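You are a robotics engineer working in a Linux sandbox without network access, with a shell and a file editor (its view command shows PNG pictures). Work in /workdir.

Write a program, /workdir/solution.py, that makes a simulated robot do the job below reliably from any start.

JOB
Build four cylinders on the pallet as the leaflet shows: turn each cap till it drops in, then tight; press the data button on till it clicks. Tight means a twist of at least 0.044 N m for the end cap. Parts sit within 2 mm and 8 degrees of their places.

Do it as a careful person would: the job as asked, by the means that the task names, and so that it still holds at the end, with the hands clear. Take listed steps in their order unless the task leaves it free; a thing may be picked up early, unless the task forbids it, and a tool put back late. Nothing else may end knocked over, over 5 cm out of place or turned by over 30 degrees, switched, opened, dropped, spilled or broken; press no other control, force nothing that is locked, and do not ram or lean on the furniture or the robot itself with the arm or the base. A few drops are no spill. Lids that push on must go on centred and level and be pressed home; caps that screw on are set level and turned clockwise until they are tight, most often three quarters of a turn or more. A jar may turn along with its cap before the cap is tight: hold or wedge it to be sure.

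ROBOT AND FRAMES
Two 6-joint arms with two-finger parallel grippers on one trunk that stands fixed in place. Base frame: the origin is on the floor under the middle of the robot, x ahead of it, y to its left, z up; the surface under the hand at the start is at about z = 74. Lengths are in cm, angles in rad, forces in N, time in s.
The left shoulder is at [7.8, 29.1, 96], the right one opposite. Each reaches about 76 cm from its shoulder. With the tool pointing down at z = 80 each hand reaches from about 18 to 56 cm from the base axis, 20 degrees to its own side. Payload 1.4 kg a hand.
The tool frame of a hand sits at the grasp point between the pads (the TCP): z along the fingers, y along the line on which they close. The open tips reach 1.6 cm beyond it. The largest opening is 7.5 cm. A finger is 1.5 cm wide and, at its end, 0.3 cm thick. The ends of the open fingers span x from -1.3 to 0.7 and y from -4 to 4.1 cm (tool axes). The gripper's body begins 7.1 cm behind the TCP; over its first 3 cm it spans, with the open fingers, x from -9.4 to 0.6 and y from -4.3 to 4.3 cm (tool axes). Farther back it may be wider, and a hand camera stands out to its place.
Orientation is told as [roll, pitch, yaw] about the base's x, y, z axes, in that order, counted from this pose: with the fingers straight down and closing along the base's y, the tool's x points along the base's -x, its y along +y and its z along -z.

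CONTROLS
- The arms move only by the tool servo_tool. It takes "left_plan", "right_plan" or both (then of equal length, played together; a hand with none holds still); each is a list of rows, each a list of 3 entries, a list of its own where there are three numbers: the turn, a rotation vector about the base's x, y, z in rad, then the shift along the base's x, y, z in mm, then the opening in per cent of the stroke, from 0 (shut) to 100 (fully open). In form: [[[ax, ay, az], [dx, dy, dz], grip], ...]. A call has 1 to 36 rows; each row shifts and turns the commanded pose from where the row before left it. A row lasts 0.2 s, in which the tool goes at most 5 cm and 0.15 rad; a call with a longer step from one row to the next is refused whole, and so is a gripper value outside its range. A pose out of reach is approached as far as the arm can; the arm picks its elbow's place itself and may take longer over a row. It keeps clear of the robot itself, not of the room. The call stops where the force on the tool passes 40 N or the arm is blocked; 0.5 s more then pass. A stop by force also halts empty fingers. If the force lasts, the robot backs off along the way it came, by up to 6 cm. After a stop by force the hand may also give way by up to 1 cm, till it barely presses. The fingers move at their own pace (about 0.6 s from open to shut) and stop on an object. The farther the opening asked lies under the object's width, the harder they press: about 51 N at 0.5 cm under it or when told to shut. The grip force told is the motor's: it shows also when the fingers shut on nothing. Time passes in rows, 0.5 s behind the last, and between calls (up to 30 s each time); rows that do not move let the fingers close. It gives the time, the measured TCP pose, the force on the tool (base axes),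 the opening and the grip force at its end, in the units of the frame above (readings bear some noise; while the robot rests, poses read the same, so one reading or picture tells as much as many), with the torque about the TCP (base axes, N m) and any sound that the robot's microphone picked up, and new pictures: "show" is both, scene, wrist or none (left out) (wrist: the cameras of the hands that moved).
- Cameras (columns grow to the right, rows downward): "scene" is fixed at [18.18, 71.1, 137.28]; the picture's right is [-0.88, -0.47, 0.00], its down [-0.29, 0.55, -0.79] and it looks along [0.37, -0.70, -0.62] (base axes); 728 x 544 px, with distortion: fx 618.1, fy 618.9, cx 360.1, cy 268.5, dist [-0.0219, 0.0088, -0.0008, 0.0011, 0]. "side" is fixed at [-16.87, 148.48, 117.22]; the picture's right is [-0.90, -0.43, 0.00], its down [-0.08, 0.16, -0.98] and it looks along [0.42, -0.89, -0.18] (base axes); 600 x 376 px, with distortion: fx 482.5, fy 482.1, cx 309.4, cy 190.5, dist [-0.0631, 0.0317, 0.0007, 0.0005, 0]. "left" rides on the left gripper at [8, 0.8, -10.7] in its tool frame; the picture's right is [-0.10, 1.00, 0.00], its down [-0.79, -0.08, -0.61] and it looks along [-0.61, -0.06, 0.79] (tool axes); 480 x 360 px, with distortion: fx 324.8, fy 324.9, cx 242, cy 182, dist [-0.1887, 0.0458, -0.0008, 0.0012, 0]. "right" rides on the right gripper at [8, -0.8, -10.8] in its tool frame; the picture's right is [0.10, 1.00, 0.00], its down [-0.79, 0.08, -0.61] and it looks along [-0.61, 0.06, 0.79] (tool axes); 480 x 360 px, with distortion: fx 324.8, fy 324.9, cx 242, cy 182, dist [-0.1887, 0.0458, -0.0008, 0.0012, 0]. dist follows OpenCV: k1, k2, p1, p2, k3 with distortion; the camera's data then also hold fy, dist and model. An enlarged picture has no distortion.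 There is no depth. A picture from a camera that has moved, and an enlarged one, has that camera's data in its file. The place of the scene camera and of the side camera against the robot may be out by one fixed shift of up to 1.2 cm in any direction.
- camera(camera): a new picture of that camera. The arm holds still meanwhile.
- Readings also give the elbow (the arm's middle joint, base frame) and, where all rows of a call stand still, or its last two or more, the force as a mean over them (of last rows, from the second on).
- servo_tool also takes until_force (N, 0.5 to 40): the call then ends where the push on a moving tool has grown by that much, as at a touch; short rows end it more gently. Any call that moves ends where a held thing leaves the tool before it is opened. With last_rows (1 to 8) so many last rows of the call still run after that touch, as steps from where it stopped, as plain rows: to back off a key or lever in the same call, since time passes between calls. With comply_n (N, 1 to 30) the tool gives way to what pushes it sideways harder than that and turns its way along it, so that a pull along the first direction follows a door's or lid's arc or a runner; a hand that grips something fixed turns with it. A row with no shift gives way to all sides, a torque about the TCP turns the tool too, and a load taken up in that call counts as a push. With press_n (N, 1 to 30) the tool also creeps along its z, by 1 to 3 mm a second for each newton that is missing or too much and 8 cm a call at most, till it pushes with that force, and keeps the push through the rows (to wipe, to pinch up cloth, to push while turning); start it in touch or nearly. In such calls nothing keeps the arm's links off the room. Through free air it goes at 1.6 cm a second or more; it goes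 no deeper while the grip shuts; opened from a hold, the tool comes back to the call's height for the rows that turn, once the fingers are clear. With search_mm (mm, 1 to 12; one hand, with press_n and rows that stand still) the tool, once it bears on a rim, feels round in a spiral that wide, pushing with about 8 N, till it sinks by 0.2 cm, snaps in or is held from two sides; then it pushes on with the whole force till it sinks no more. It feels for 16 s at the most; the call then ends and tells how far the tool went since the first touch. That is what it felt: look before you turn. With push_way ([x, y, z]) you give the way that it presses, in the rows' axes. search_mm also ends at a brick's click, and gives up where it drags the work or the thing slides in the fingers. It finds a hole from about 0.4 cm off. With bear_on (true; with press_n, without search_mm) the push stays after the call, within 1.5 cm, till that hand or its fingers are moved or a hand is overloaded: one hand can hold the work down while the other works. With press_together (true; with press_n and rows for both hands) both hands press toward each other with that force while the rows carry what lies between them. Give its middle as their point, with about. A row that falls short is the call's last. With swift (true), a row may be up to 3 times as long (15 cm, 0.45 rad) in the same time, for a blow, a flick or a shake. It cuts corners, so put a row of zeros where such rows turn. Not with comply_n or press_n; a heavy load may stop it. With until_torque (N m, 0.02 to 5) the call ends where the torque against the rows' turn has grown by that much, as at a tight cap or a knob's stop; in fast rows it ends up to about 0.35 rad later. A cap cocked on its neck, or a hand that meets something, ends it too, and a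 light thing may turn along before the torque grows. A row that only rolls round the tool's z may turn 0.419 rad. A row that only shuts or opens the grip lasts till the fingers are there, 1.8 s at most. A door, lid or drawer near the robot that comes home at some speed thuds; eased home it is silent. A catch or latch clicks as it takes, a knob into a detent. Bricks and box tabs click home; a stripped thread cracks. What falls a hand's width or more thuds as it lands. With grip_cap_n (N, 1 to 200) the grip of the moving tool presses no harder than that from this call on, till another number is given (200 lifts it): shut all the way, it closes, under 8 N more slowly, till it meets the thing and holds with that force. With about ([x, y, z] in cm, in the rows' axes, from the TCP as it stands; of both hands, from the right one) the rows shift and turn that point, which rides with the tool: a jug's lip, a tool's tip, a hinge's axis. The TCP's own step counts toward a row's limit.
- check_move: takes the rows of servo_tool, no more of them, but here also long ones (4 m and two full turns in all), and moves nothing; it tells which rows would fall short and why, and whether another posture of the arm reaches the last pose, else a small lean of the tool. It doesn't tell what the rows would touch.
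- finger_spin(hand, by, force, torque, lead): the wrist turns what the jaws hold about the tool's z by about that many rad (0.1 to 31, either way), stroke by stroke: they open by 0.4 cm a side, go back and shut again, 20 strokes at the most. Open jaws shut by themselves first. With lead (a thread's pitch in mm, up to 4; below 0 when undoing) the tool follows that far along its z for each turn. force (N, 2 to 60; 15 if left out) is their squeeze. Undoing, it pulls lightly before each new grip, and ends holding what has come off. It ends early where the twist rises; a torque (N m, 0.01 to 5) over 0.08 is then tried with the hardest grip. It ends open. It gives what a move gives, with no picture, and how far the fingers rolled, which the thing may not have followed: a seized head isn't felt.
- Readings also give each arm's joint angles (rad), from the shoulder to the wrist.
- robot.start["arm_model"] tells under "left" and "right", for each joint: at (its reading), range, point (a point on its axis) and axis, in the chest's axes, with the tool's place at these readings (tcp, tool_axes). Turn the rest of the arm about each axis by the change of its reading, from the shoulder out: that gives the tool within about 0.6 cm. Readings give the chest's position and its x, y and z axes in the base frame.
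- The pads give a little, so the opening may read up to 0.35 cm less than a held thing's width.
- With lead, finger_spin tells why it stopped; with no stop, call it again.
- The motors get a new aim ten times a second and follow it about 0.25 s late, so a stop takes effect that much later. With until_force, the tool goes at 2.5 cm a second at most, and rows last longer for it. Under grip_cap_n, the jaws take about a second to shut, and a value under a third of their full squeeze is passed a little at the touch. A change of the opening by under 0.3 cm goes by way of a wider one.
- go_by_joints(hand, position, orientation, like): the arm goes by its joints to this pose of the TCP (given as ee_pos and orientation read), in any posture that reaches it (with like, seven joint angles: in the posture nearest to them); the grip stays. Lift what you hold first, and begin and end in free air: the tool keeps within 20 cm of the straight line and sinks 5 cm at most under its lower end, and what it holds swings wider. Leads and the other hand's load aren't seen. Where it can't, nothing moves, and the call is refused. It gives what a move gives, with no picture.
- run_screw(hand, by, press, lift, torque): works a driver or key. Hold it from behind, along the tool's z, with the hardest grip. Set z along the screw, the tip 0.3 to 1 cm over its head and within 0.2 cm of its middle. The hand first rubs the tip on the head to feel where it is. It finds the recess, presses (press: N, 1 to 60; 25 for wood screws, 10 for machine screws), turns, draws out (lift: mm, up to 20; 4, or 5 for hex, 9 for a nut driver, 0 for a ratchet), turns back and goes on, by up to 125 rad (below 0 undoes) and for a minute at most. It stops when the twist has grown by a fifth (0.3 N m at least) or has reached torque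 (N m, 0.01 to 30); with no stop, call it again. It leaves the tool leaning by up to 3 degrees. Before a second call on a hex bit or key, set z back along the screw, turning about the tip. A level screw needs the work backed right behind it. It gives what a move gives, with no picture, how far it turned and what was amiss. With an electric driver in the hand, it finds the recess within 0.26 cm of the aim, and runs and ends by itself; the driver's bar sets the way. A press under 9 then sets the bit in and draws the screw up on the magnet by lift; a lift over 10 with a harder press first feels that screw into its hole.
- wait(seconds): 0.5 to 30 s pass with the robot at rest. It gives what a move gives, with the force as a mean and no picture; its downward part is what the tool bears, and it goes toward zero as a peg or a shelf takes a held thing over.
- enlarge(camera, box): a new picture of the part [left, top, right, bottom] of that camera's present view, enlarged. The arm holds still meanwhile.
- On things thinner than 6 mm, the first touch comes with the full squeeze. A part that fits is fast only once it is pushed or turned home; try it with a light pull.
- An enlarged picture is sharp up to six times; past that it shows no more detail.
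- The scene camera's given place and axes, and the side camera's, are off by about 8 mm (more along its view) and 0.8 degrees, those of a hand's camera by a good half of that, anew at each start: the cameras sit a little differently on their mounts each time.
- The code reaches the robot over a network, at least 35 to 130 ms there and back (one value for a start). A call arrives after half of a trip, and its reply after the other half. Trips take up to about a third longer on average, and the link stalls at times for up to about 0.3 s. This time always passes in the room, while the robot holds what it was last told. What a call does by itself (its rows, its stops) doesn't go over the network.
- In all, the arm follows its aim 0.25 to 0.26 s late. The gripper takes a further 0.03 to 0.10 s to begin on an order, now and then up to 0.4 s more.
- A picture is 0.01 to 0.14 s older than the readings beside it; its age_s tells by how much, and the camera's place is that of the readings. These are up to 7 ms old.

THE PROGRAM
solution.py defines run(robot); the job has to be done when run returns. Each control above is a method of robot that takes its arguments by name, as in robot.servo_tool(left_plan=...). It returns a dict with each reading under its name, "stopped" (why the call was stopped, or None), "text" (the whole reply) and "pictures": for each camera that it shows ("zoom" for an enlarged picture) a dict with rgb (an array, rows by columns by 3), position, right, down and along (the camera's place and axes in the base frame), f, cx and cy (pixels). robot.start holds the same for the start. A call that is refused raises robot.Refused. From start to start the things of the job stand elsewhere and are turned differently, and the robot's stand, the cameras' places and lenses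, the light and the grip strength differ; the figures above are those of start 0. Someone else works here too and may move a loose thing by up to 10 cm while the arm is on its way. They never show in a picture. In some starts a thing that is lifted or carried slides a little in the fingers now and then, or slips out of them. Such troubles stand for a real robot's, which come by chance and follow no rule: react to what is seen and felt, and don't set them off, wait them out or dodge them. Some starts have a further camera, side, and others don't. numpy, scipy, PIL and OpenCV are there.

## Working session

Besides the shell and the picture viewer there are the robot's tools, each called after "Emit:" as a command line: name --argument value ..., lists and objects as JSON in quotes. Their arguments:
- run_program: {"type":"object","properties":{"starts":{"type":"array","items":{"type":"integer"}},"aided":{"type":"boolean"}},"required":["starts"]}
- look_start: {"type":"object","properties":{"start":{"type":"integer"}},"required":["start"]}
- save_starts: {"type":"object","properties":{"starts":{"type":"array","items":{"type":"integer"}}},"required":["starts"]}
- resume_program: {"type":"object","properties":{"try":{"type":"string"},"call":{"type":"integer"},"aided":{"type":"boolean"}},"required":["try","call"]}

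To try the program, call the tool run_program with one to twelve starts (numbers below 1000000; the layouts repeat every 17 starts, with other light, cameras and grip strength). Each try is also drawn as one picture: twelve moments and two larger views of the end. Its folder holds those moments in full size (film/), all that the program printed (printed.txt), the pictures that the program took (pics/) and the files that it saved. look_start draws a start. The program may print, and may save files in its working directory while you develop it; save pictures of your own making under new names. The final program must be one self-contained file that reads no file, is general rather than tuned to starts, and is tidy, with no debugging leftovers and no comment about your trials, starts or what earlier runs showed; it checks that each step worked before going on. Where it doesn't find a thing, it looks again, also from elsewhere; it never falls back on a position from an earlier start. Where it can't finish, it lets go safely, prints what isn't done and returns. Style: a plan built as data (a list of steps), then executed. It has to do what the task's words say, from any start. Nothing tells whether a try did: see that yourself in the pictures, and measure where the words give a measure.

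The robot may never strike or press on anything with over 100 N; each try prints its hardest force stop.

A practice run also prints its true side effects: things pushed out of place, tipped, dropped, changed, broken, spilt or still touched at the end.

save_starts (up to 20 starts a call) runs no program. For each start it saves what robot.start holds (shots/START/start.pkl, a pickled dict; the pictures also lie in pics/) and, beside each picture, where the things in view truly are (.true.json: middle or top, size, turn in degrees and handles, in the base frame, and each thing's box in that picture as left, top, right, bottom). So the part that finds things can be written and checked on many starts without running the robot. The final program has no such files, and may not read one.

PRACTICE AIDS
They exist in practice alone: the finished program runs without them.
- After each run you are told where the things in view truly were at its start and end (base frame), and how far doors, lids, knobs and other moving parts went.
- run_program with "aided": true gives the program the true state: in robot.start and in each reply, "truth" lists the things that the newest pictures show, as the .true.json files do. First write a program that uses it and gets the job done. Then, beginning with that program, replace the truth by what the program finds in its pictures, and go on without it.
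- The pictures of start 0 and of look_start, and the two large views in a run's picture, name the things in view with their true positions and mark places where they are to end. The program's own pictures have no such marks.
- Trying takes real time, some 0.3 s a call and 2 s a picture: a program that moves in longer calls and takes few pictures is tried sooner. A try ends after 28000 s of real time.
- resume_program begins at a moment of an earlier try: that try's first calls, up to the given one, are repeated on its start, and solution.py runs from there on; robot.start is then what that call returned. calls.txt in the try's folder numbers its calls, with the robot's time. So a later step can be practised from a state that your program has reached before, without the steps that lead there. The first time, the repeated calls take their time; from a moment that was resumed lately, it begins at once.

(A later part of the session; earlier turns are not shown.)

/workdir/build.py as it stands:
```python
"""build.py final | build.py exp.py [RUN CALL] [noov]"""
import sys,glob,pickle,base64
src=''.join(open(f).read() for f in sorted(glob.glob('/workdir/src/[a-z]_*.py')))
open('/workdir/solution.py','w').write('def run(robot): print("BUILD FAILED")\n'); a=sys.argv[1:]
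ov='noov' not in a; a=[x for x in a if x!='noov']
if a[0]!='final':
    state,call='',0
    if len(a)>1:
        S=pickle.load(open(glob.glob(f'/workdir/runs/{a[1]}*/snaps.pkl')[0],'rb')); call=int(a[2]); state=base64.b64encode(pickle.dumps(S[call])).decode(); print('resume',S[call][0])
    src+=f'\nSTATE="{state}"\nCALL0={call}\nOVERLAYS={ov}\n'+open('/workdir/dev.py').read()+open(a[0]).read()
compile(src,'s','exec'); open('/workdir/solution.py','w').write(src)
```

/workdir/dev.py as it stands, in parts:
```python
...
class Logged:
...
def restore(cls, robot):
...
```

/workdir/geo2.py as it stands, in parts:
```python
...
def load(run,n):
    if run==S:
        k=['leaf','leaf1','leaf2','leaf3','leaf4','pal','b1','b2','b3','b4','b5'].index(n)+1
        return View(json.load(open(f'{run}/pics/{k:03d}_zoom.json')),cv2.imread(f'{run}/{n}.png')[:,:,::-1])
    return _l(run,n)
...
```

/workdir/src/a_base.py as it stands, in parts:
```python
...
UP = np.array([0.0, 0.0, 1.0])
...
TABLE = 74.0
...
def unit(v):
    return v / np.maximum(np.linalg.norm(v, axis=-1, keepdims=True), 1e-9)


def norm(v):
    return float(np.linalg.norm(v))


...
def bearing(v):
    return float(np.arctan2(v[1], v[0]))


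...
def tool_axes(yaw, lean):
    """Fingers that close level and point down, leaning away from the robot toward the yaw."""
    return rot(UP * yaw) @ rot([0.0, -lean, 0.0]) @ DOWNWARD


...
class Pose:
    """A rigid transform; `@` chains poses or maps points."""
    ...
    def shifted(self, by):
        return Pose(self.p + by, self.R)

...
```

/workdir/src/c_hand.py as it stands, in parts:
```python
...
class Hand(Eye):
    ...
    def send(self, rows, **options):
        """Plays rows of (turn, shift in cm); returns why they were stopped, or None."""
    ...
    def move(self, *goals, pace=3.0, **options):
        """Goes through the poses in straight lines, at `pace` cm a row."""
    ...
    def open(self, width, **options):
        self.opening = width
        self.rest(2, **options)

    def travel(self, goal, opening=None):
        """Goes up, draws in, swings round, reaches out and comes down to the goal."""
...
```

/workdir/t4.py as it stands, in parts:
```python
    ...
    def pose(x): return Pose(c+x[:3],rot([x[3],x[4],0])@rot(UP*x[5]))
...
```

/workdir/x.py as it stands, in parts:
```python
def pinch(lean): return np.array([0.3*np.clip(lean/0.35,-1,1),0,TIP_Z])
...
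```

```bash
cd /workdir; cat runs/022_start1/printed.txt | head -12 | cut -c1-220; sed -n 1,140p runs/022_start1/log.txt | cut -c1-230
```

```text
[128 126s] width end cap 3.81
[134 132s] end cap off [-0.04,0.12,5.4] [-0.5,-0.5] [0.4, 0.7, 0.8]
[137 134s] end cap off [0.02,0.15,3.26] [0.0,-0.1] [-7.7, -7.7, -0.5]
[151 140s] (155.0, 80.4) hover [0.13,-0.17,2.82] down [-0.07,-0.18,2.41]
[163 145s] (156.0, 80.1) hover [0.03,0.02,2.06] down [0.04,0.02,2.04]
[169 148s] (156.0, 80.1) hover [0.05,0.02,2.48] down [-0.0,0.02,2.1]
[181 154s] (156.0, 80.8) hover [0.11,-0.02,2.84] down [0.13,-0.02,2.72]
[193 158s] (156.0, 80.7) hover [0.09,0.01,2.7] down [0.09,0.01,2.69]
[205 164s] (157.0, 80.7) hover [0.11,-0.0,2.7] down [0.1,-0.01,2.69]
[211 167s] (155.0, 80.7) hover [0.1,-0.0,2.7] down [0.08,-0.0,2.69]
[217 170s] (155.0, 80.7) hover [0.1,-0.0,2.7] down [0.1,-0.0,2.71]
[223 173s] (155.0, 80.7) hover [0.09,-0.0,2.7] down [0.09,-0.0,2.7]
[120 116s]     r 2 d [0.0,0.0,4.0] w [0.0,0.0,0.0] -> [40.82,6.13,85.43] F [-0.2,-2.0,-0.5] T [0.01,-0.07,0.03] g 2.27 0.0  
[121 120s]     r 18 d [-0.19,-35.84,-4.06] w [0.01,-0.02,-0.8] -> [40.66,-29.68,82.23] F [0.5,-0.4,2.2] T [-0.03,0.08,-0.01] g 5.97 0.1  
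[122 120s]     r 1 d [-0.03,-0.03,-0.86] w [-0.0,0.01,0.0] -> [40.51,-29.65,81.26] F [-0.3,-1.4,1.3] T [-0.03,0.03,-0.01] g 5.97 0.1  
[123 120s]   fit 123 end cap [41.76,-29.69,73.74] moved [0.36,0.11,-0.26] tilt [-0.1,0.2] q 0.96 100
[124 122s]     r 3 d [0.8,-0.01,-3.98] w [-0.0,-0.01,0.0] -> [41.45,-29.68,77.35] F [-0.5,0.5,-1.0] T [0.01,-0.03,-0.11] g 5.97 0.1  
[125 122s]   fit 125 end cap [41.76,-29.82,73.98] moved [0.02,-0.17,-0.02] tilt [-0.1,-0.0] q 0.97 100
[126 123s]     r 1 d [0.05,-0.15,-1.19] w [-0.01,-0.0,0.0] -> [41.62,-29.74,76.17] F [4.2,1.2,-1.1] T [-0.04,0.13,-0.05] g 5.97 0.1  
[126 123s] grasp err [0.12,0.09,0.01]
[127 124s]     r 2 d [0.0,0.0,0.0] w [0.0,0.0,0.0] -> [41.48,-29.65,76.07] F [-0.1,-0.0,0.3] T [0.01,-0.06,-0.01] g 3.81 35.2 {'grip_cap_n': 40} 
[128 126s]     r 3 d [0.0,0.0,0.0] w [0.0,0.0,0.0] -> [41.49,-29.65,76.07] F [-0.4,-0.0,0.4] T [0.03,-0.01,0.0] g 3.81 35.4  
[128 126s] width end cap 3.81
[129 127s]     r 3 d [0.0,0.0,3.0] w [0.0,0.0,0.0] -> [41.35,-29.72,78.64] F [-0.4,0.3,-1.3] T [-0.03,-0.06,0.01] g 3.81 35.2  
[130 127s]   fit 130 end cap [41.66,-29.73,76.56] moved [0.06,0.16,-0.01] tilt [0.4,0.1] q 0.79 90
[130 127s] grip [0.19,-0.01,1.55] [-0.33,-0.0,-0.95]
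[131 132s]     r 21 d [0.7,37.55,6.06] w [0.01,-0.0,0.8] -> [42.09,7.76,85.26] F [0.4,0.7,0.8] T [-0.07,0.07,0.0] g 3.81 35.8  
[132 132s]   fit 132 pallet [43.33,1.73,77.99] moved [0.12,0.1,-0.13] yaw -141.42 tilt [2.9,-0.9] q 0.5 159
[132 132s]   fit 132 pallet [43.11,1.67,78.19] moved [-0.22,-0.06,0.2] yaw -143.45 tilt [2.5,0.6] q 0.53 152
[132 132s]   fit 132 pallet [39.56,2.23,78.41] moved [0.11,-0.15,0.29] yaw -175.82 tilt [0.3,0.3] q 0.9 124
[132 132s]   fit 132 pallet [39.57,2.23,78.41] moved [0.0,0.0,-0.0] yaw -175.79 tilt [0.3,0.2] q 0.9 124
[133 132s]   fit 133 pallet [39.61,2.26,78.12] moved [0.0,0.0,-0.0] yaw -175.77 tilt [0.0,-0.0] q 0.9 124
[134 132s]   fit 134 wide-bore barrel [42.38,7.89,77.54] moved [-0.11,-0.1,0.1] tilt [-0.3,-0.0] q 0.95 133
[134 132s] barrel [-0.11,-0.1,-0.58]
[134 132s]   fit 134 end cap [42.34,8.0,82.94] moved [-0.01,-0.01,0.01] tilt [-0.5,-0.5] q 0.91 54
[134 132s] grip [0.19,-0.01,1.54] [-0.33,-0.0,-0.94]
[134 132s] end cap off [-0.04,0.12,5.4] [-0.5,-0.5] [0.4, 0.7, 0.8]
[135 134s]     r 5 d [0.06,-0.1,-2.1] w [-0.01,0.01,0.0] -> [42.09,7.87,83.07] F [-7.7,-7.7,-0.5] T [0.13,-0.02,0.08] g 3.81 35.6  
[136 134s]   fit 136 pallet [39.5,2.29,78.12] moved [-0.1,0.02,0.0] yaw -175.91 tilt [-0.2,0.3] q 0.8 127
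[137 134s]   fit 137 wide-bore barrel [42.29,7.94,77.51] moved [-0.09,-0.09,0.07] tilt [-0.2,0.1] q 0.81 81
[137 134s] barrel [-0.09,-0.09,-0.61]
[137 134s]   fit 137 end cap [42.31,8.09,80.78] moved [-0.0,-0.01,0.01] tilt [0.0,-0.1] q 0.83 90
[137 134s] grip [0.2,-0.01,1.53] [-0.33,-0.0,-0.94]
[137 134s] end cap off [0.02,0.15,3.26] [0.0,-0.1] [-7.7, -7.7, -0.5]
[138 134s]   fit 138 pallet [39.5,2.31,78.14] moved [0.0,0.0,0.02] yaw -175.92 tilt [-0.0,-0.0] q 0.8 127
[139 134s]   fit 139 end cap [42.32,8.09,80.75] moved [0.0,0.01,-0.0] tilt [0.0,-0.1] q 0.81 90
[139 134s] grip [0.2,-0.01,1.53] [-0.33,-0.0,-0.95]
[139 134s]   fit 139 wide-bore barrel [42.27,7.93,77.52] moved [-0.12,-0.11,0.0] tilt [-0.0,0.0] q 0.89 81
[140 137s]     r 11 d [-0.05,-0.17,-0.43] w [-0.0,-0.0,0.65] -> [42.43,7.55,82.81] F [0.4,0.8,0.7] T [-0.06,0.0,-0.01] g 3.81 35.6 {'about': [0.2254580411648277, 0.22493366110171653, -2.19449128910216]} 
[141 137s]   fit 141 pallet [39.66,2.44,78.04] moved [0.17,0.13,-0.08] yaw -175.99 tilt [0.5,-1.1] q 0.94 140
[142 137s]   fit 142 end cap [42.5,7.82,80.49] moved [0.0,0.01,-0.01] tilt [-0.6,1.2] q 0.96 90
[142 137s] grip [0.19,-0.01,1.54] [-0.33,-0.0,-0.95]
[142 137s]   fit 142 wide-bore barrel [42.53,7.95,77.52] moved [-0.07,-0.12,0.0] tilt [-0.1,0.2] q 0.89 56
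[143 138s]     r 1 d [0.02,0.13,0.0] w [0.0,0.0,0.0] -> [42.37,7.55,82.69] F [-2.0,-1.7,0.8] T [-0.02,-0.03,-0.01] g 3.81 35.3 {'about': [0.07430323946056916, 0.2742057273725891, -2.208080357865768]} 
[144 138s]   fit 144 pallet [39.68,2.38,78.14] moved [-0.03,0.02,0.02] yaw -175.89 tilt [0.0,0.0] q 0.94 141
[145 138s]   fit 145 end cap [42.44,7.81,80.36] moved [-0.0,-0.01,0.01] tilt [-0.5,1.4] q 0.96 90
[145 138s] grip [0.2,-0.01,1.53] [-0.33,-0.0,-0.95]
[145 138s]   fit 145 wide-bore barrel [42.5,8.1,77.52] moved [-0.06,-0.0,-0.0] tilt [-0.1,-0.0] q 0.71 41
[146 139s]     r 1 d [0.06,0.29,0.0] w [0.0,0.0,0.0] -> [42.59,7.83,82.76] F [5.6,5.3,0.3] T [-0.05,0.04,0.03] g 3.81 35.0 {'about': [0.07035777134622379, 0.2564003500585317, -2.1984248973930676]} 
[147 139s]   fit 147 pallet [39.67,2.39,78.19] moved [-0.0,0.01,0.07] yaw -175.88 tilt [-0.1,-0.2] q 0.96 141
[148 139s]   fit 148 end cap [42.66,8.09,80.34] moved [0.0,-0.0,0.0] tilt [-0.6,1.3] q 0.94 90
[148 139s] grip [0.2,-0.01,1.53] [-0.33,-0.0,-0.95]
[148 139s]   fit 148 wide-bore barrel [42.48,7.98,77.52] moved [-0.07,-0.12,0.0] tilt [-0.0,0.2] q 0.85 66
[149 140s]     r 3 d [0.0,0.0,-0.92] w [0.0,0.0,0.0] -> [42.59,7.91,82.24] F [-1.3,-1.6,2.6] T [-0.02,-0.01,0.0] g 3.81 35.7  
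[150 140s]   fit 150 pallet [39.62,2.41,78.02] moved [-0.04,0.03,-0.1] yaw -175.83 tilt [0.1,0.1] q 0.92 142
[151 140s]   fit 151 end cap [42.67,8.18,79.93] moved [-0.0,0.0,-0.0] tilt [-0.8,1.1] q 0.94 90
[151 140s] grip [0.2,-0.01,1.53] [-0.33,-0.0,-0.95]
[151 140s]   fit 151 wide-bore barrel [42.49,8.27,77.52] moved [-0.01,0.13,0.0] tilt [0.1,0.1] q 0.58 38
[151 140s] (155.0, 80.4) hover [0.13,-0.17,2.82] down [-0.07,-0.18,2.41]
[152 142s]     r 5 d [-0.18,-0.01,0.39] w [0.02,0.01,0.0] -> [42.35,7.8,81.91] F [3.8,3.1,2.6] T [-0.05,-0.01,0.02] g 3.81 35.6 {'about': [0.0778730540812802, 0.2686343862812084, -2.197573021279837]} 
[153 142s]   fit 153 pallet [39.62,2.39,78.15] moved [-0.0,-0.02,0.03] yaw -175.71 tilt [-0.1,-0.1] q 0.96 137
[154 142s]   fit 154 end cap [42.39,8.12,79.55] moved [0.0,0.02,-0.02] tilt [0.2,0.3] q 0.98 90
[154 142s] grip [0.18,-0.01,1.56] [-0.33,-0.0,-0.95]
[154 142s]   fit 154 wide-bore barrel [42.41,8.07,77.52] moved [-0.08,-0.05,-0.0] tilt [-0.1,0.0] q 0.94 33
[155 143s]     r 1 d [0.01,-0.15,0.0] w [0.0,0.0,0.0] -> [42.35,7.73,81.91] F [-7.0,-5.7,-0.9] T [0.08,-0.14,0.03] g 3.81 36.1 {'about': [0.042670891344215534, 0.3213415209246966, -2.211587414411383]} 
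[156 143s]   fit 156 pallet [39.62,2.34,78.11] moved [0.0,-0.05,-0.01] yaw -175.77 tilt [0.1,0.1] q 0.97 137
[157 143s]   fit 157 end cap [42.4,8.06,79.58] moved [-0.0,-0.0,0.0] tilt [0.0,0.0] q 0.96 90
[157 143s] grip [0.18,-0.01,1.55] [-0.33,-0.0,-0.95]
[157 143s]   fit 157 wide-bore barrel [42.42,8.02,77.52] moved [-0.08,-0.06,0.0] tilt [-0.1,0.1] q 0.97 32
[158 144s]     r 1 d [0.01,-0.14,0.0] w [0.0,0.0,0.0] -> [42.38,7.72,81.96] F [-0.5,0.5,-0.7] T [0.02,-0.05,0.01] g 3.81 35.5 {'about': [0.04781627290425661, 0.328762965238683, -2.2082428651862216]} 
[159 144s]   fit 159 pallet [39.64,2.36,78.17] moved [0.01,0.01,0.05] yaw -175.67 tilt [0.0,0.0] q 0.99 137
[160 144s]   fit 160 end cap [42.43,8.05,79.58] moved [0.0,-0.0,0.0] tilt [-0.0,0.0] q 0.96 90
[160 144s] grip [0.18,-0.01,1.55] [-0.33,-0.0,-0.95]
[160 144s]   fit 160 wide-bore barrel [42.45,8.02,77.52] moved [-0.05,-0.08,0.0] tilt [-0.1,0.1] q 0.9 31
[161 145s]     r 3 d [0.0,0.0,-0.16] w [0.0,0.0,0.0] -> [42.37,7.72,81.9] F [0.2,1.7,1.1] T [-0.08,0.04,-0.01] g 3.81 35.6  
[162 145s]   fit 162 pallet [39.61,2.38,78.07] moved [-0.03,0.02,-0.05] yaw -175.65 tilt [-0.0,-0.0] q 0.98 137
[163 145s]   fit 163 end cap [42.42,8.05,79.56] moved [-0.0,0.0,-0.0] tilt [0.0,0.0] q 0.97 90
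[163 145s] grip [0.18,-0.01,1.56] [-0.33,-0.0,-0.95]
[163 145s]   fit 163 wide-bore barrel [42.44,8.01,77.52] moved [-0.03,-0.11,-0.0] tilt [-0.1,-0.0] q 0.84 31
[163 145s] (156.0, 80.1) hover [0.03,0.02,2.06] down [0.04,0.02,2.04]
[164 147s]     r 5 d [0.03,0.06,0.76] w [0.0,-0.0,-0.02] -> [42.37,7.7,82.36] F [2.6,1.8,-0.2] T [-0.02,0.0,0.0] g 3.81 35.2 {'about': [0.04893604715692845, 0.3297192092905439, -2.211262317816491]} 
[165 147s]   fit 165 pallet [39.63,2.36,78.15] moved [0.03,-0.03,0.03] yaw -175.65 tilt [0.1,-0.0] q 0.92 141
[166 147s]   fit 166 end cap [42.42,8.03,80.0] moved [0.0,-0.0,0.0] tilt [0.0,-0.1] q 0.93 90
[166 147s] grip [0.18,-0.01,1.56] [-0.33,-0.0,-0.95]
[166 147s]   fit 166 wide-bore barrel [42.43,7.98,77.52] moved [-0.07,-0.11,-0.0] tilt [-0.0,-0.0] q 0.51 41
[167 148s]     r 3 d [0.0,0.0,-0.58] w [0.0,0.0,0.0] -> [42.41,7.67,81.94] F [-1.3,-1.7,1.6] T [-0.05,0.01,0.0] g 3.81 35.6  
[168 148s]   fit 168 pallet [39.68,2.32,78.07] moved [0.04,-0.03,-0.05] yaw -175.69 tilt [-0.1,-0.0] q 0.97 137
[169 148s]   fit 169 end cap [42.46,8.0,79.63] moved [-0.0,-0.01,0.0] tilt [0.1,-0.1] q 0.93 90
[169 148s] grip [0.19,-0.01,1.55] [-0.33,-0.0,-0.95]
[169 148s]   fit 169 wide-bore barrel [42.48,8.0,77.52] moved [-0.06,-0.05,0.0] tilt [-0.1,0.1] q 1.0 32
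[169 148s] (156.0, 80.1) hover [0.05,0.02,2.48] down [-0.0,0.02,2.1]
[170 150s]     r 5 d [0.04,0.2,0.7] w [-0.0,-0.0,-0.02] -> [42.34,7.69,82.63] F [-7.6,-7.1,-0.6] T [0.05,-0.09,-0.07] g 3.81 35.1 {'about': [0.05031166252352648, 0.3301443311785768, -2.2055602113208295]} 
[171 150s]   fit 171 pallet [39.62,2.32,78.12] moved [-0.05,-0.0,-0.0] yaw -175.7 tilt [-0.0,0.0] q 0.94 141
[172 150s]   fit 172 end cap [42.38,8.0,80.32] moved [0.0,-0.01,0.0] tilt [0.6,0.2] q 0.92 90
[172 150s] grip [0.19,-0.01,1.54] [-0.33,-0.0,-0.95]
[172 150s]   fit 172 wide-bore barrel [42.39,8.01,77.52] moved [-0.1,-0.04,0.0] tilt [0.1,0.0] q 0.39 54
[173 151s]     r 1 d [0.03,0.21,0.0] w [0.0,0.0,0.0] -> [42.35,7.97,82.7] F [-1.4,-1.2,-0.7] T [0.01,-0.01,-0.01] g 3.81 35.0 {'about': [0.03537507928231065, 0.3099736310748833, -2.2031063428823785]} 
[174 151s]   fit 174 pallet [39.52,2.45,78.17] moved [-0.1,0.13,0.05] yaw -175.53 tilt [-0.0,0.1] q 0.9 140
[175 151s]   fit 175 end cap [42.39,8.29,80.35] moved [-0.0,0.0,-0.0] tilt [0.5,-0.0] q 0.94 90
[175 151s] grip [0.19,-0.01,1.54] [-0.33,-0.0,-0.95]
[175 151s]   fit 175 wide-bore barrel [42.4,8.29,77.52] moved [0.02,0.1,0.0] tilt [-0.0,0.0] q 0.4 57
[176 152s]     r 1 d [0.03,0.2,0.0] w [0.0,0.0,0.0] -> [42.43,8.21,82.74] F [-2.4,-2.4,-1.0] T [0.05,-0.01,0.02] g 3.81 35.4 {'about': [0.04001489978907813, 0.3188834550879749, -2.2019000623275105]} 
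[177 152s]   fit 177 pallet [39.54,2.45,78.14] moved [0.02,-0.01,0.02] yaw -175.53 tilt [-0.1,0.0] q 0.9 142
[178 152s]   fit 178 end cap [42.47,8.53,80.37] moved [0.0,-0.0,0.0] tilt [0.6,-0.0] q 0.92 90
[178 152s] grip [0.19,-0.01,1.54] [-0.33,-0.0,-0.95]
[178 152s]   fit 178 wide-bore barrel [42.43,8.42,77.52] moved [0.04,0.22,0.0] tilt [-0.0,0.0] q 0.33 66
[179 154s]     r 3 d [0.0,0.0,-0.94] w [0.0,0.0,0.0] -> [42.44,8.16,82.55] F [1.7,0.7,5.4] T [0.0,0.02,0.04] g 3.81 35.3  
[180 154s]   fit 180 pallet [39.55,2.42,78.05] moved [0.02,-0.04,-0.07] yaw -175.65 tilt [-0.1,-0.0] q 0.92 142
[181 154s]   fit 181 end cap [42.47,8.47,80.24] moved [0.0,-0.0,0.0] tilt [0.7,0.0] q 0.96 90
[181 154s] grip [0.19,-0.01,1.54] [-0.33,-0.0,-0.95]
[181 154s]   fit 181 wide-bore barrel [42.44,8.35,77.52] moved [0.03,0.2,-0.0] tilt [0.0,0.0] q 0.42 59
[181 154s] (156.0, 80.8) hover [0.11,-0.02,2.84] down [0.13,-0.02,2.72]
[182 155s]     r 5 d [-0.05,-0.32,0.08] w [0.0,-0.01,-0.02] -> [42.43,8.11,82.56] F [4.7,3.6,5.4] T [-0.02,0.06,0.05] g 3.81 35.5 {'about': [0.034336953483879995, 0.31436956346928113, -2.200148105358835]} 
[183 155s]   fit 183 pallet [39.6,2.36,78.16] moved [0.05,-0.05,0.04] yaw -175.68 tilt [-0.1,0.0] q 0.91 141
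[184 155s]   fit 184 end cap [42.5,8.45,80.22] moved [-0.0,-0.0,0.0] tilt [-0.1,-0.6] q 0.93 90
[184 155s] grip [0.19,-0.01,1.54] [-0.33,-0.0,-0.95]
[184 155s]   fit 184 wide-bore barrel [42.49,8.35,77.52] moved [0.03,0.25,0.0] tilt [-0.0,0.0] q 0.47 55
[185 156s]     r 1 d [-0.04,-0.3,0.0] w [0.0,0.0,0.0] -> [42.45,8.06,82.56] F [2.5,1.6,2.3] T [0.01,0.06,0.02] g 3.81 35.5 {'about': [0.06889703482464427, 0.3377012995427595, -2.1944209890406086]} 
[186 156s]   fit 186 pallet [39.62,2.35,78.13] moved [0.03,-0.02,0.01] yaw -175.74 tilt [0.0,0.1] q 0.91 141
[187 156s]   fit 187 end cap [42.54,8.42,80.22] moved [0.0,0.0,-0.0] tilt [-0.5,-1.1] q 0.91 90
[187 156s] grip [0.19,-0.01,1.54] [-0.33,-0.0,-0.95]
[187 156s]   fit 187 wide-bore barrel [42.52,8.31,77.52] moved [0.03,0.22,0.0] tilt [-0.0,0.0] q 0.41 56
[188 157s]     r 1 d [-0.04,-0.31,0.0] w [0.0,0.0,0.0] -> [42.48,7.94,82.58] F [2.2,2.4,1.9] T [0.0,0.07,-0.01] g 3.81 35.4 {'about': [0.0852202339594399, 0.3559057596165829, -2.193500109830538]} 
[189 157s]   fit 189 pallet [39.69,2.27,78.15] moved [0.06,-0.08,0.03] yaw -175.67 tilt [0.1,0.1] q 0.92 140
[190 157s]   fit 190 end cap [42.58,8.32,80.23] moved [0.0,0.0,-0.0] tilt [-1.0,-1.6] q 0.9 90
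[190 157s] grip [0.19,-0.01,1.55] [-0.33,-0.0,-0.95]
[190 157s]   fit 190 wide-bore barrel [42.58,8.22,77.52] moved [0.02,0.21,0.0] tilt [-0.0,0.0] q 0.5 52
[191 158s]     r 3 d [0.0,0.0,-0.8] w [0.0,0.0,0.0] -> [42.51,7.96,82.5] F [2.7,2.7,5.6] T [-0.01,0.13,0.02] g 3.81 35.3  
[192 158s]   fit 192 pallet [39.71,2.3,78.06] moved [0.01,0.02,-0.06] yaw -175.8 tilt [-0.0,0.1] q 0.92 141
[193 158s]   fit 193 end cap [42.61,8.33,80.21] moved [-0.0,-0.01,0.01] tilt [-0.9,-1.6] q 0.91 90
[193 158s] grip [0.2,-0.01,1.54] [-0.33,-0.0,-0.95]
[193 158s]   fit 193 wide-bore barrel [42.61,8.24,77.52] moved [0.02,0.21,0.0] tilt [-0.0,0.0] q 0.46 52
[193 158s] (156.0, 80.7) hover [0.09,0.01,2.7] down [0.09,0.01,2.69]
[194 160s]     r 5 d [-0.0,-0.09,0.11] w [-0.03,0.02,-0.02] -> [42.55,7.95,82.52] F [-3.3,-2.7,3.9] T [0.09,-0.03,-0.08] g 3.81 35.8 {'about': [0.09964870279909377, 0.3709858910282309, -2.1843545095840398]} 
[195 160s]   fit 195 pallet [39.71,2.25,78.12] moved [-0.0,-0.05,-0.0] yaw -175.72 tilt [-0.0,-0.1] q 0.91 141
[196 160s]   fit 196 end cap [42.62,8.28,80.22] moved [0.0,0.01,-0.01] tilt [-0.0,-0.5] q 0.92 90
[196 160s] grip [0.19,-0.01,1.54] [-0.33,-0.0,-0.95]
[196 160s]   fit 196 wide-bore barrel [42.6,8.17,77.52] moved [0.02,0.2,-0.0] tilt [-0.0,0.0] q 0.42 57
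[197 161s]     r 1 d [-0.02,-0.11,0.0] w [0.0,0.0,0.0] -> [42.55,7.95,82.53] F [-3.4,-2.7,5.6] T [-0.01,0.04,-0.04] g 3.81 35.6 {'about': [0.06803407473236689, 0.33353310653828583, -2.1976152079089957]} 
[198 161s]   fit 198 pallet [39.71,2.26,78.12] moved [0.0,0.02,-0.0] yaw -175.74 tilt [0.0,-0.0] q 0.9 141
[199 161s]   fit 199 end cap [42.62,8.29,80.23] moved [-0.0,0.0,-0.0] tilt [-0.2,-0.6] q 0.92 90
[199 161s] grip [0.19,-0.01,1.54] [-0.33,-0.0,-0.95]
```

View /workdir/runs/022_start1/film.png

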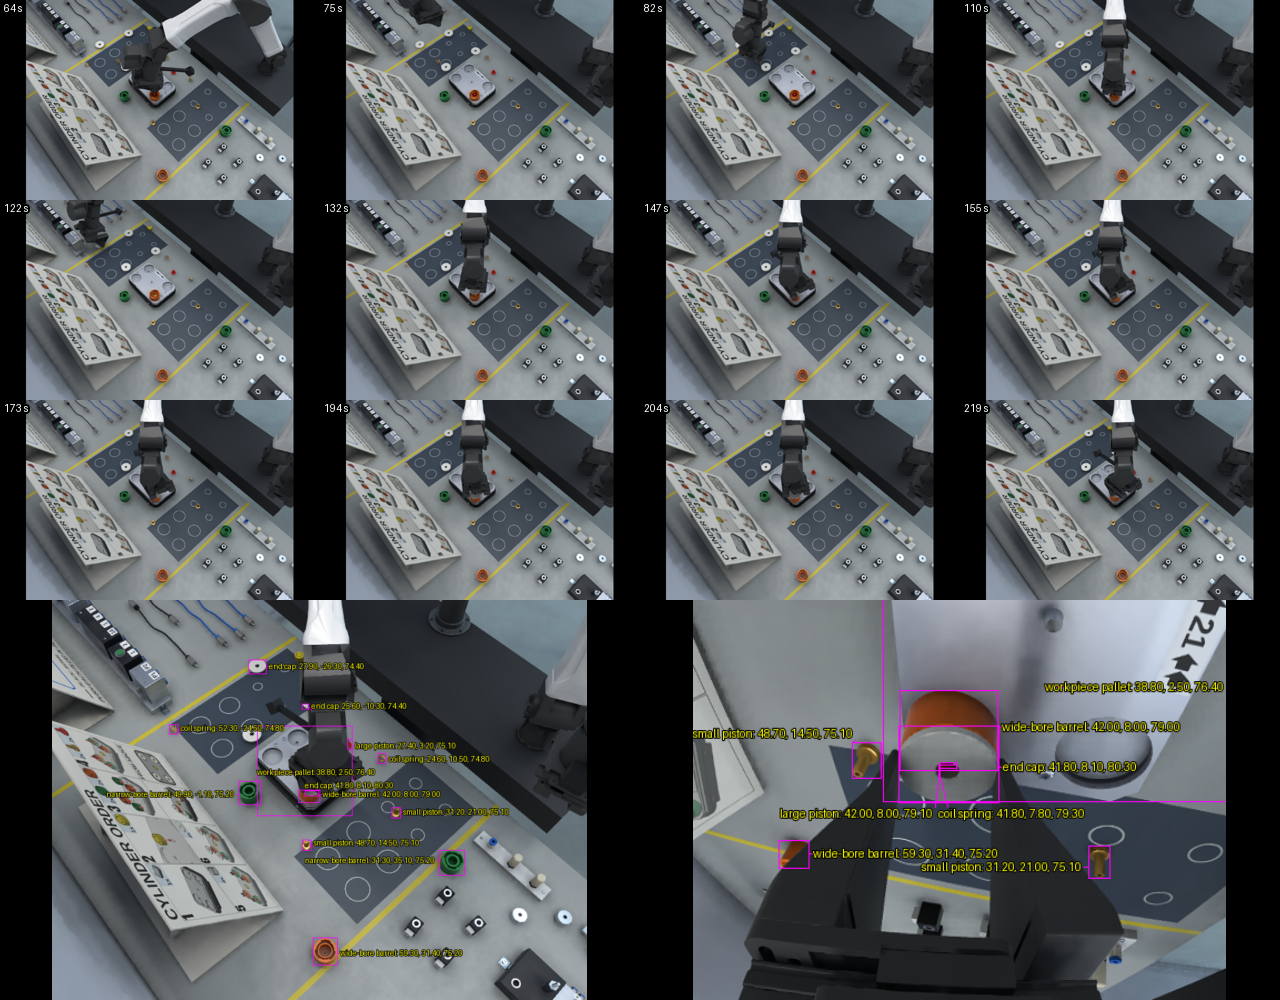

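```bash
cd /workdir
cat > x5.py <<'E'
def run(robot):
    robot=Logged(robot); s=restore(X,robot); h=s.hands[1]; Z=np.zeros(3); D=[]
    h.move(h.pose.shifted(UP*4))
    def go(turn,shift,tag):
        n=int(max(norm(shift)/0.6,norm(turn)/0.05))+1
        h.send([(np.array(turn)/n,np.array(shift)/n)]*n+[(Z,Z)]*2)
        D.append((tag,np.array(turn),np.array(shift),{k:v for k,v in h.reply.items() if k not in('pictures','truth')}))
    for (x,y),lean in (((47,-36),0.2),((58,-18),0.5),((33,-18),0.1)):
        t=np.array([x,y,TABLE+0.8]); R=tool_axes(bearing(t-h.base),lean); out=unit((t-h.base)*[1,1,0]); side=np.cross(UP,out)
        h.travel(Pose(t-R@pinch(lean),R),0.0); go(Z,Z,'new')
        for d in (out*.5,-out*.5,side*.5,-side*.5,-UP*.6,-UP*.6,-UP*.6,-UP*.6,-out*.6,-UP*.6,-out*.6,-UP*.6,side*.6,-side*1.2,side*.6): go(Z,d,'')
        for w in (UP*.05,-UP*.1,UP*.05,side*.03,-side*.06,side*.03,out*.03,-out*.06,out*.03): go(w,Z,'')
        go(Z,UP*3.6+out*1.2,''); h.move(h.pose.shifted(UP*4))
    pickle.dump(D,open('stiff.pkl','wb')); print(h.reply['text'][:900])
E
cat xlib.py x5.py > x.py; python3 build.py x.py 012 118 noov
```

```text
resume spring done
```

Emit:
resume_program --try "012_start1" --call 118 --aided true

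```text
start 1: the program crashed; ended at 121 s after 4 calls; force stops 1, the hardest at 49 N; side effects: none; picture: runs/023_start1/film.png
truly, at the start (base frame, cm): workpiece pallet middle [38.8, 2.5, 76.4], turned 180.0 degrees; wide-bore barrel middle [59.3, 31.4, 75.2], turned 114.0 degrees; large piston middle [27.4, 3.2, 75.1], turned -11.0 degrees; coil spring middle [41.3, -16.9, 74.8], turned -116.0 degrees; narrow-bore barrel middle [49.9, -1.1, 75.2], turned -154.0 degrees; small piston middle [31.2, 21.0, 75.1], turned -62.0 degrees; coil spring middle [24.6, 10.5, 74.8], turned -156.0 degrees; wide-bore barrel middle [39.2, 24.8, 75.2], turned 6.0 degrees; large piston middle [35.5, 16.1, 75.1], turned -171.0 degrees; coil spring middle [52.3, -24.5, 74.8], turned -53.0 degrees; narrow-bore barrel middle [31.3, 35.1, 75.2], turned 41.0 degrees; small piston middle [48.7, 14.5, 75.1], turned -66.0 degrees; coil spring middle [24.4, -4.3, 74.8], turned -3.0 degrees; end cap middle [41.7, -29.7, 74.4], turned 56.0 degrees; end cap middle [25.6, -10.3, 74.4], turned 16.0 degrees; end cap middle [27.9, -26.3, 74.4], turned 64.0 degrees
truly, at the end (base frame, cm): workpiece pallet middle [38.8, 2.5, 76.4], turned 180.0 degrees; wide-bore barrel middle [59.3, 31.4, 75.2], turned 114.0 degrees; large piston middle [27.4, 3.2, 75.1], turned -11.0 degrees; coil spring middle [42.0, 7.9, 79.0], turned -82.0 degrees; narrow-bore barrel middle [49.9, -1.1, 75.2], turned -154.0 degrees; small piston middle [31.2, 21.0, 75.1], turned -62.0 degrees; coil spring middle [24.6, 10.5, 74.8], turned -156.0 degrees; wide-bore barrel middle [42.1, 8.0, 78.7], turned -19.0 degrees; large piston middle [42.0, 7.9, 78.8], turned -164.0 degrees; coil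 spring middle [52.3, -24.5, 74.8], turned -53.0 degrees; narrow-bore barrel middle [31.3, 35.1, 75.2], turned 41.0 degrees; small piston middle [48.7, 14.5, 75.1], turned -66.0 degrees; coil spring middle [24.4, -4.3, 74.8], turned -3.0 degrees; end cap middle [41.7, -29.7, 74.4], turned 56.0 degrees; end cap middle [25.6, -10.3, 74.4], turned 16.0 degrees; end cap middle [27.9, -26.3, 74.4], turned 64.0 degrees
Traceback (most recent call last):
  File "solution.py", line 990, in run
    h.travel(Pose(t-R@pinch(lean),R),0.0); go(Z,Z,'new')
    ~~~~~~~~^^^^^^^^^^^^^^^^^^^^^^^^^^^^^
  File "solution.py", line 807, in travel
    raise Trouble(f"the {self.name} arm was stopped on its way: {stopped}")
<run_path>.Trouble: the right arm was stopped on its way: stopped in row 2 (right hand): the force on the tool passed its limit at 49 N (the readings are from after the stop); the commanded pose is now the measured one
```

```bash
cd /workdir; cat runs/023_start1/log.txt | cut -c1-330; python3 -c "
import pickle
S=pickle.load(open('runs/012_start1/snaps.pkl','rb'))[118]; print(S[2][1]['sag'])"
```

```text
[120 116s]     r 2 d [0.0,0.0,4.0] w [0.0,0.0,0.0] -> [40.83,6.15,85.5] F [-4.3,-4.2,-1.9] T [0.06,-0.09,-0.03] g 2.27 0.1  
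[121 120s]     r 20 d [6.02,-42.13,-8.94] w [-0.03,0.1,-0.95] -> [46.99,-35.91,82.09] F [-3.5,0.5,25.4] T [0.08,-0.11,-0.08] g 0.0 40.0  
[122 121s]     r 2 d [-0.14,-0.07,-5.53] w [-0.0,0.02,0.01] -> [46.36,-35.74,82.66] F [-0.5,-0.1,2.6] T [0.01,0.11,-0.01] g 0.0 0.0  stops so far: 1, the hardest at 49 N | stopped in row 2 (right hand): the force on the tool passed its limit at 49 N (the readings are from after the stop); the commanded pose is now the measured o
-0.1565160783858488
```

View /workdir/runs/023_start1/film.png

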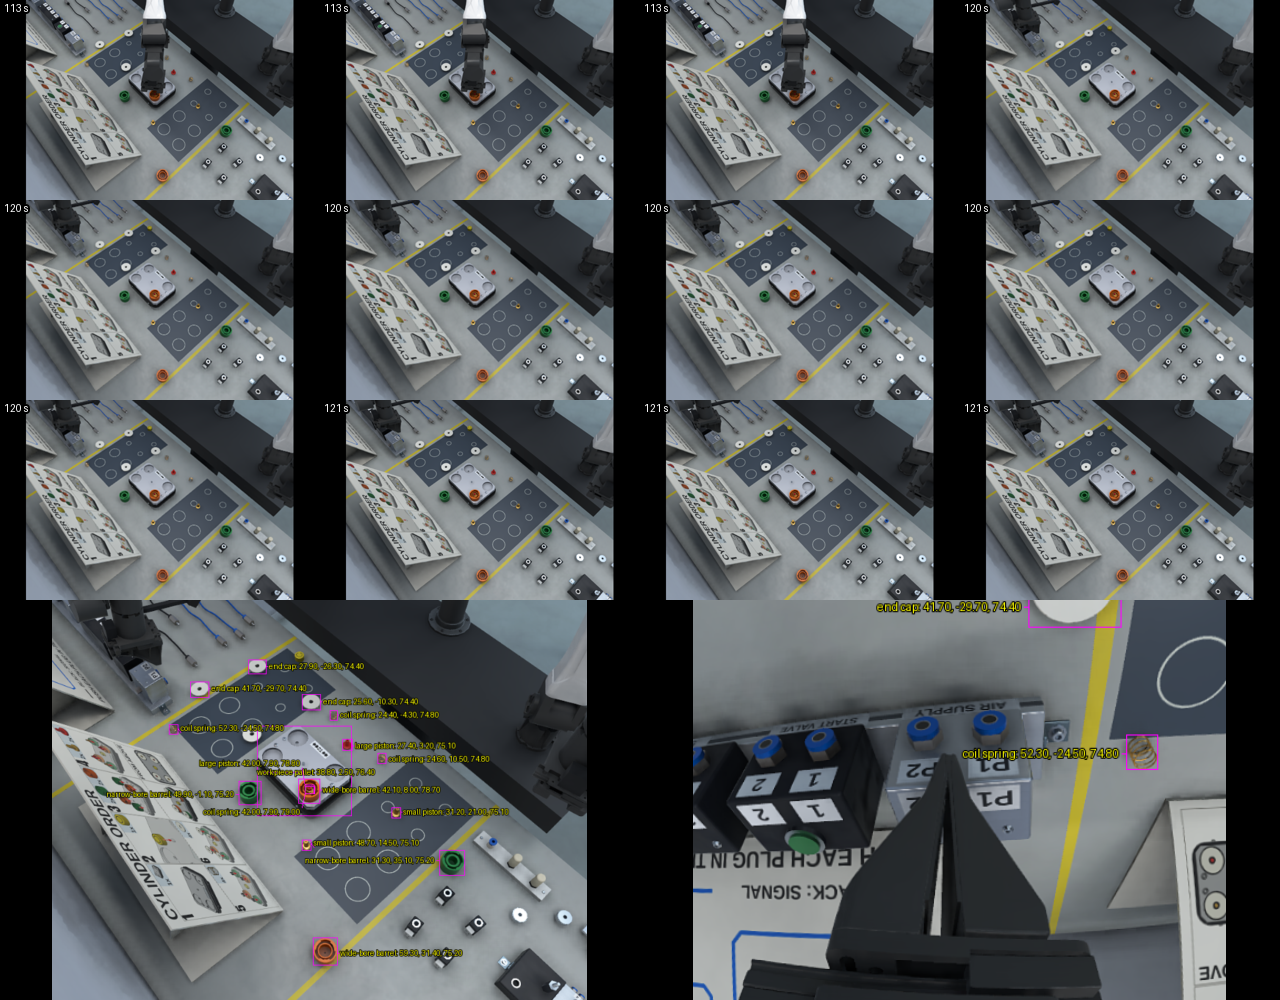

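```bash
cd /workdir
sed -i 's/(((47,-36),0.2),((58,-18),0.5),((33,-18),0.1))/(((47,-21),0.25),((34,-19),0.1),((52,6),0.5))/' x5.py; cat xlib.py x5.py > x.py; python3 build.py x.py 012 118 noov
```

```text
resume spring done
```

Emit:
resume_program --try "012_start1" --call 118 --aided true

```text
start 1: the program ran to its end; ended at 234 s after 88 calls; force stops 0; side effects: none; picture: runs/024_start1/film.png
truly, at the start (base frame, cm): workpiece pallet middle [38.8, 2.5, 76.4], turned 180.0 degrees; wide-bore barrel middle [59.3, 31.4, 75.2], turned 114.0 degrees; large piston middle [27.4, 3.2, 75.1], turned -11.0 degrees; coil spring middle [41.3, -16.9, 74.8], turned -116.0 degrees; narrow-bore barrel middle [49.9, -1.1, 75.2], turned -154.0 degrees; small piston middle [31.2, 21.0, 75.1], turned -62.0 degrees; coil spring middle [24.6, 10.5, 74.8], turned -156.0 degrees; wide-bore barrel middle [39.2, 24.8, 75.2], turned 6.0 degrees; large piston middle [35.5, 16.1, 75.1], turned -171.0 degrees; coil spring middle [52.3, -24.5, 74.8], turned -53.0 degrees; narrow-bore barrel middle [31.3, 35.1, 75.2], turned 41.0 degrees; small piston middle [48.7, 14.5, 75.1], turned -66.0 degrees; coil spring middle [24.4, -4.3, 74.8], turned -3.0 degrees; end cap middle [41.7, -29.7, 74.4], turned 56.0 degrees; end cap middle [25.6, -10.3, 74.4], turned 16.0 degrees; end cap middle [27.9, -26.3, 74.4], turned 64.0 degrees
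truly, at the end (base frame, cm): workpiece pallet middle [38.8, 2.5, 76.4], turned 180.0 degrees; wide-bore barrel middle [59.3, 31.4, 75.2], turned 114.0 degrees; large piston middle [27.4, 3.2, 75.1], turned -11.0 degrees; coil spring middle [42.0, 7.9, 79.0], turned -82.0 degrees; narrow-bore barrel middle [49.9, -1.1, 75.2], turned -154.0 degrees; small piston middle [31.2, 21.0, 75.1], turned -62.0 degrees; coil spring middle [24.6, 10.5, 74.8], turned -156.0 degrees; wide-bore barrel middle [42.1, 8.0, 78.7], turned -19.0 degrees; large piston middle [42.0, 7.9, 78.8], turned -164.0 degrees; coil spring middle [52.3, -24.5, 74.8], turned -53.0 degrees; narrow-bore barrel middle [31.3, 35.1, 75.2], turned 41.0 degrees; small piston middle [48.7, 14.5, 75.1], turned -66.0 degrees; coil spring middle [24.4, -4.3, 74.8], turned -3.0 degrees; end cap middle [41.7, -29.7, 74.4], turned 56.0 degrees; end cap middle [25.6, -10.3, 74.4], turned 16.0 degrees; end cap middle [27.9, -26.3, 74.4], turned 64.0 degrees
t: 234.3
left_ee_pos: [22.17, 39.99, 100.94]
left_orientation: [-0.005, -0.189, 0.298]
left_force: [0.3, 0.7, 0.6]
left_wrist_torque: [-0.01, 0.01, 0.03]
left_grip_width: 1.66
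left_grasp_force: 0.1
left_joint angles: [-0.543, -0.307, 0.0, 1.951, 1.318, 1.52, -0.241]
left_elbow: [0.88, 26.89, 121.2]
right_ee_pos: [51.34, 5.46, 79.42]
right_orientation: [-0.024, -0.48, 0.675]
right_force: [-4.6, -3.9, -0.9]
right_wrist_torque: [0.05, -0.13, -0.02]
right_grip_width: 0.0
right_grasp_force: 39.9
right_joint angles: [0.67, 1.108, 0.0, 0.902, 0.651, 1.593, -0.003]
right_elbow: [26.11, -14.09, 107.81]
right joints allow a turn about the tool's z of: [2.094, -2.094]
chest position: [0.01, 0.01, 96.0]
chest axes: [[1.0, 0.0, 0.0], [0.0, 1.0, 0.0], [0.0, 0.0, 1.0]]
```

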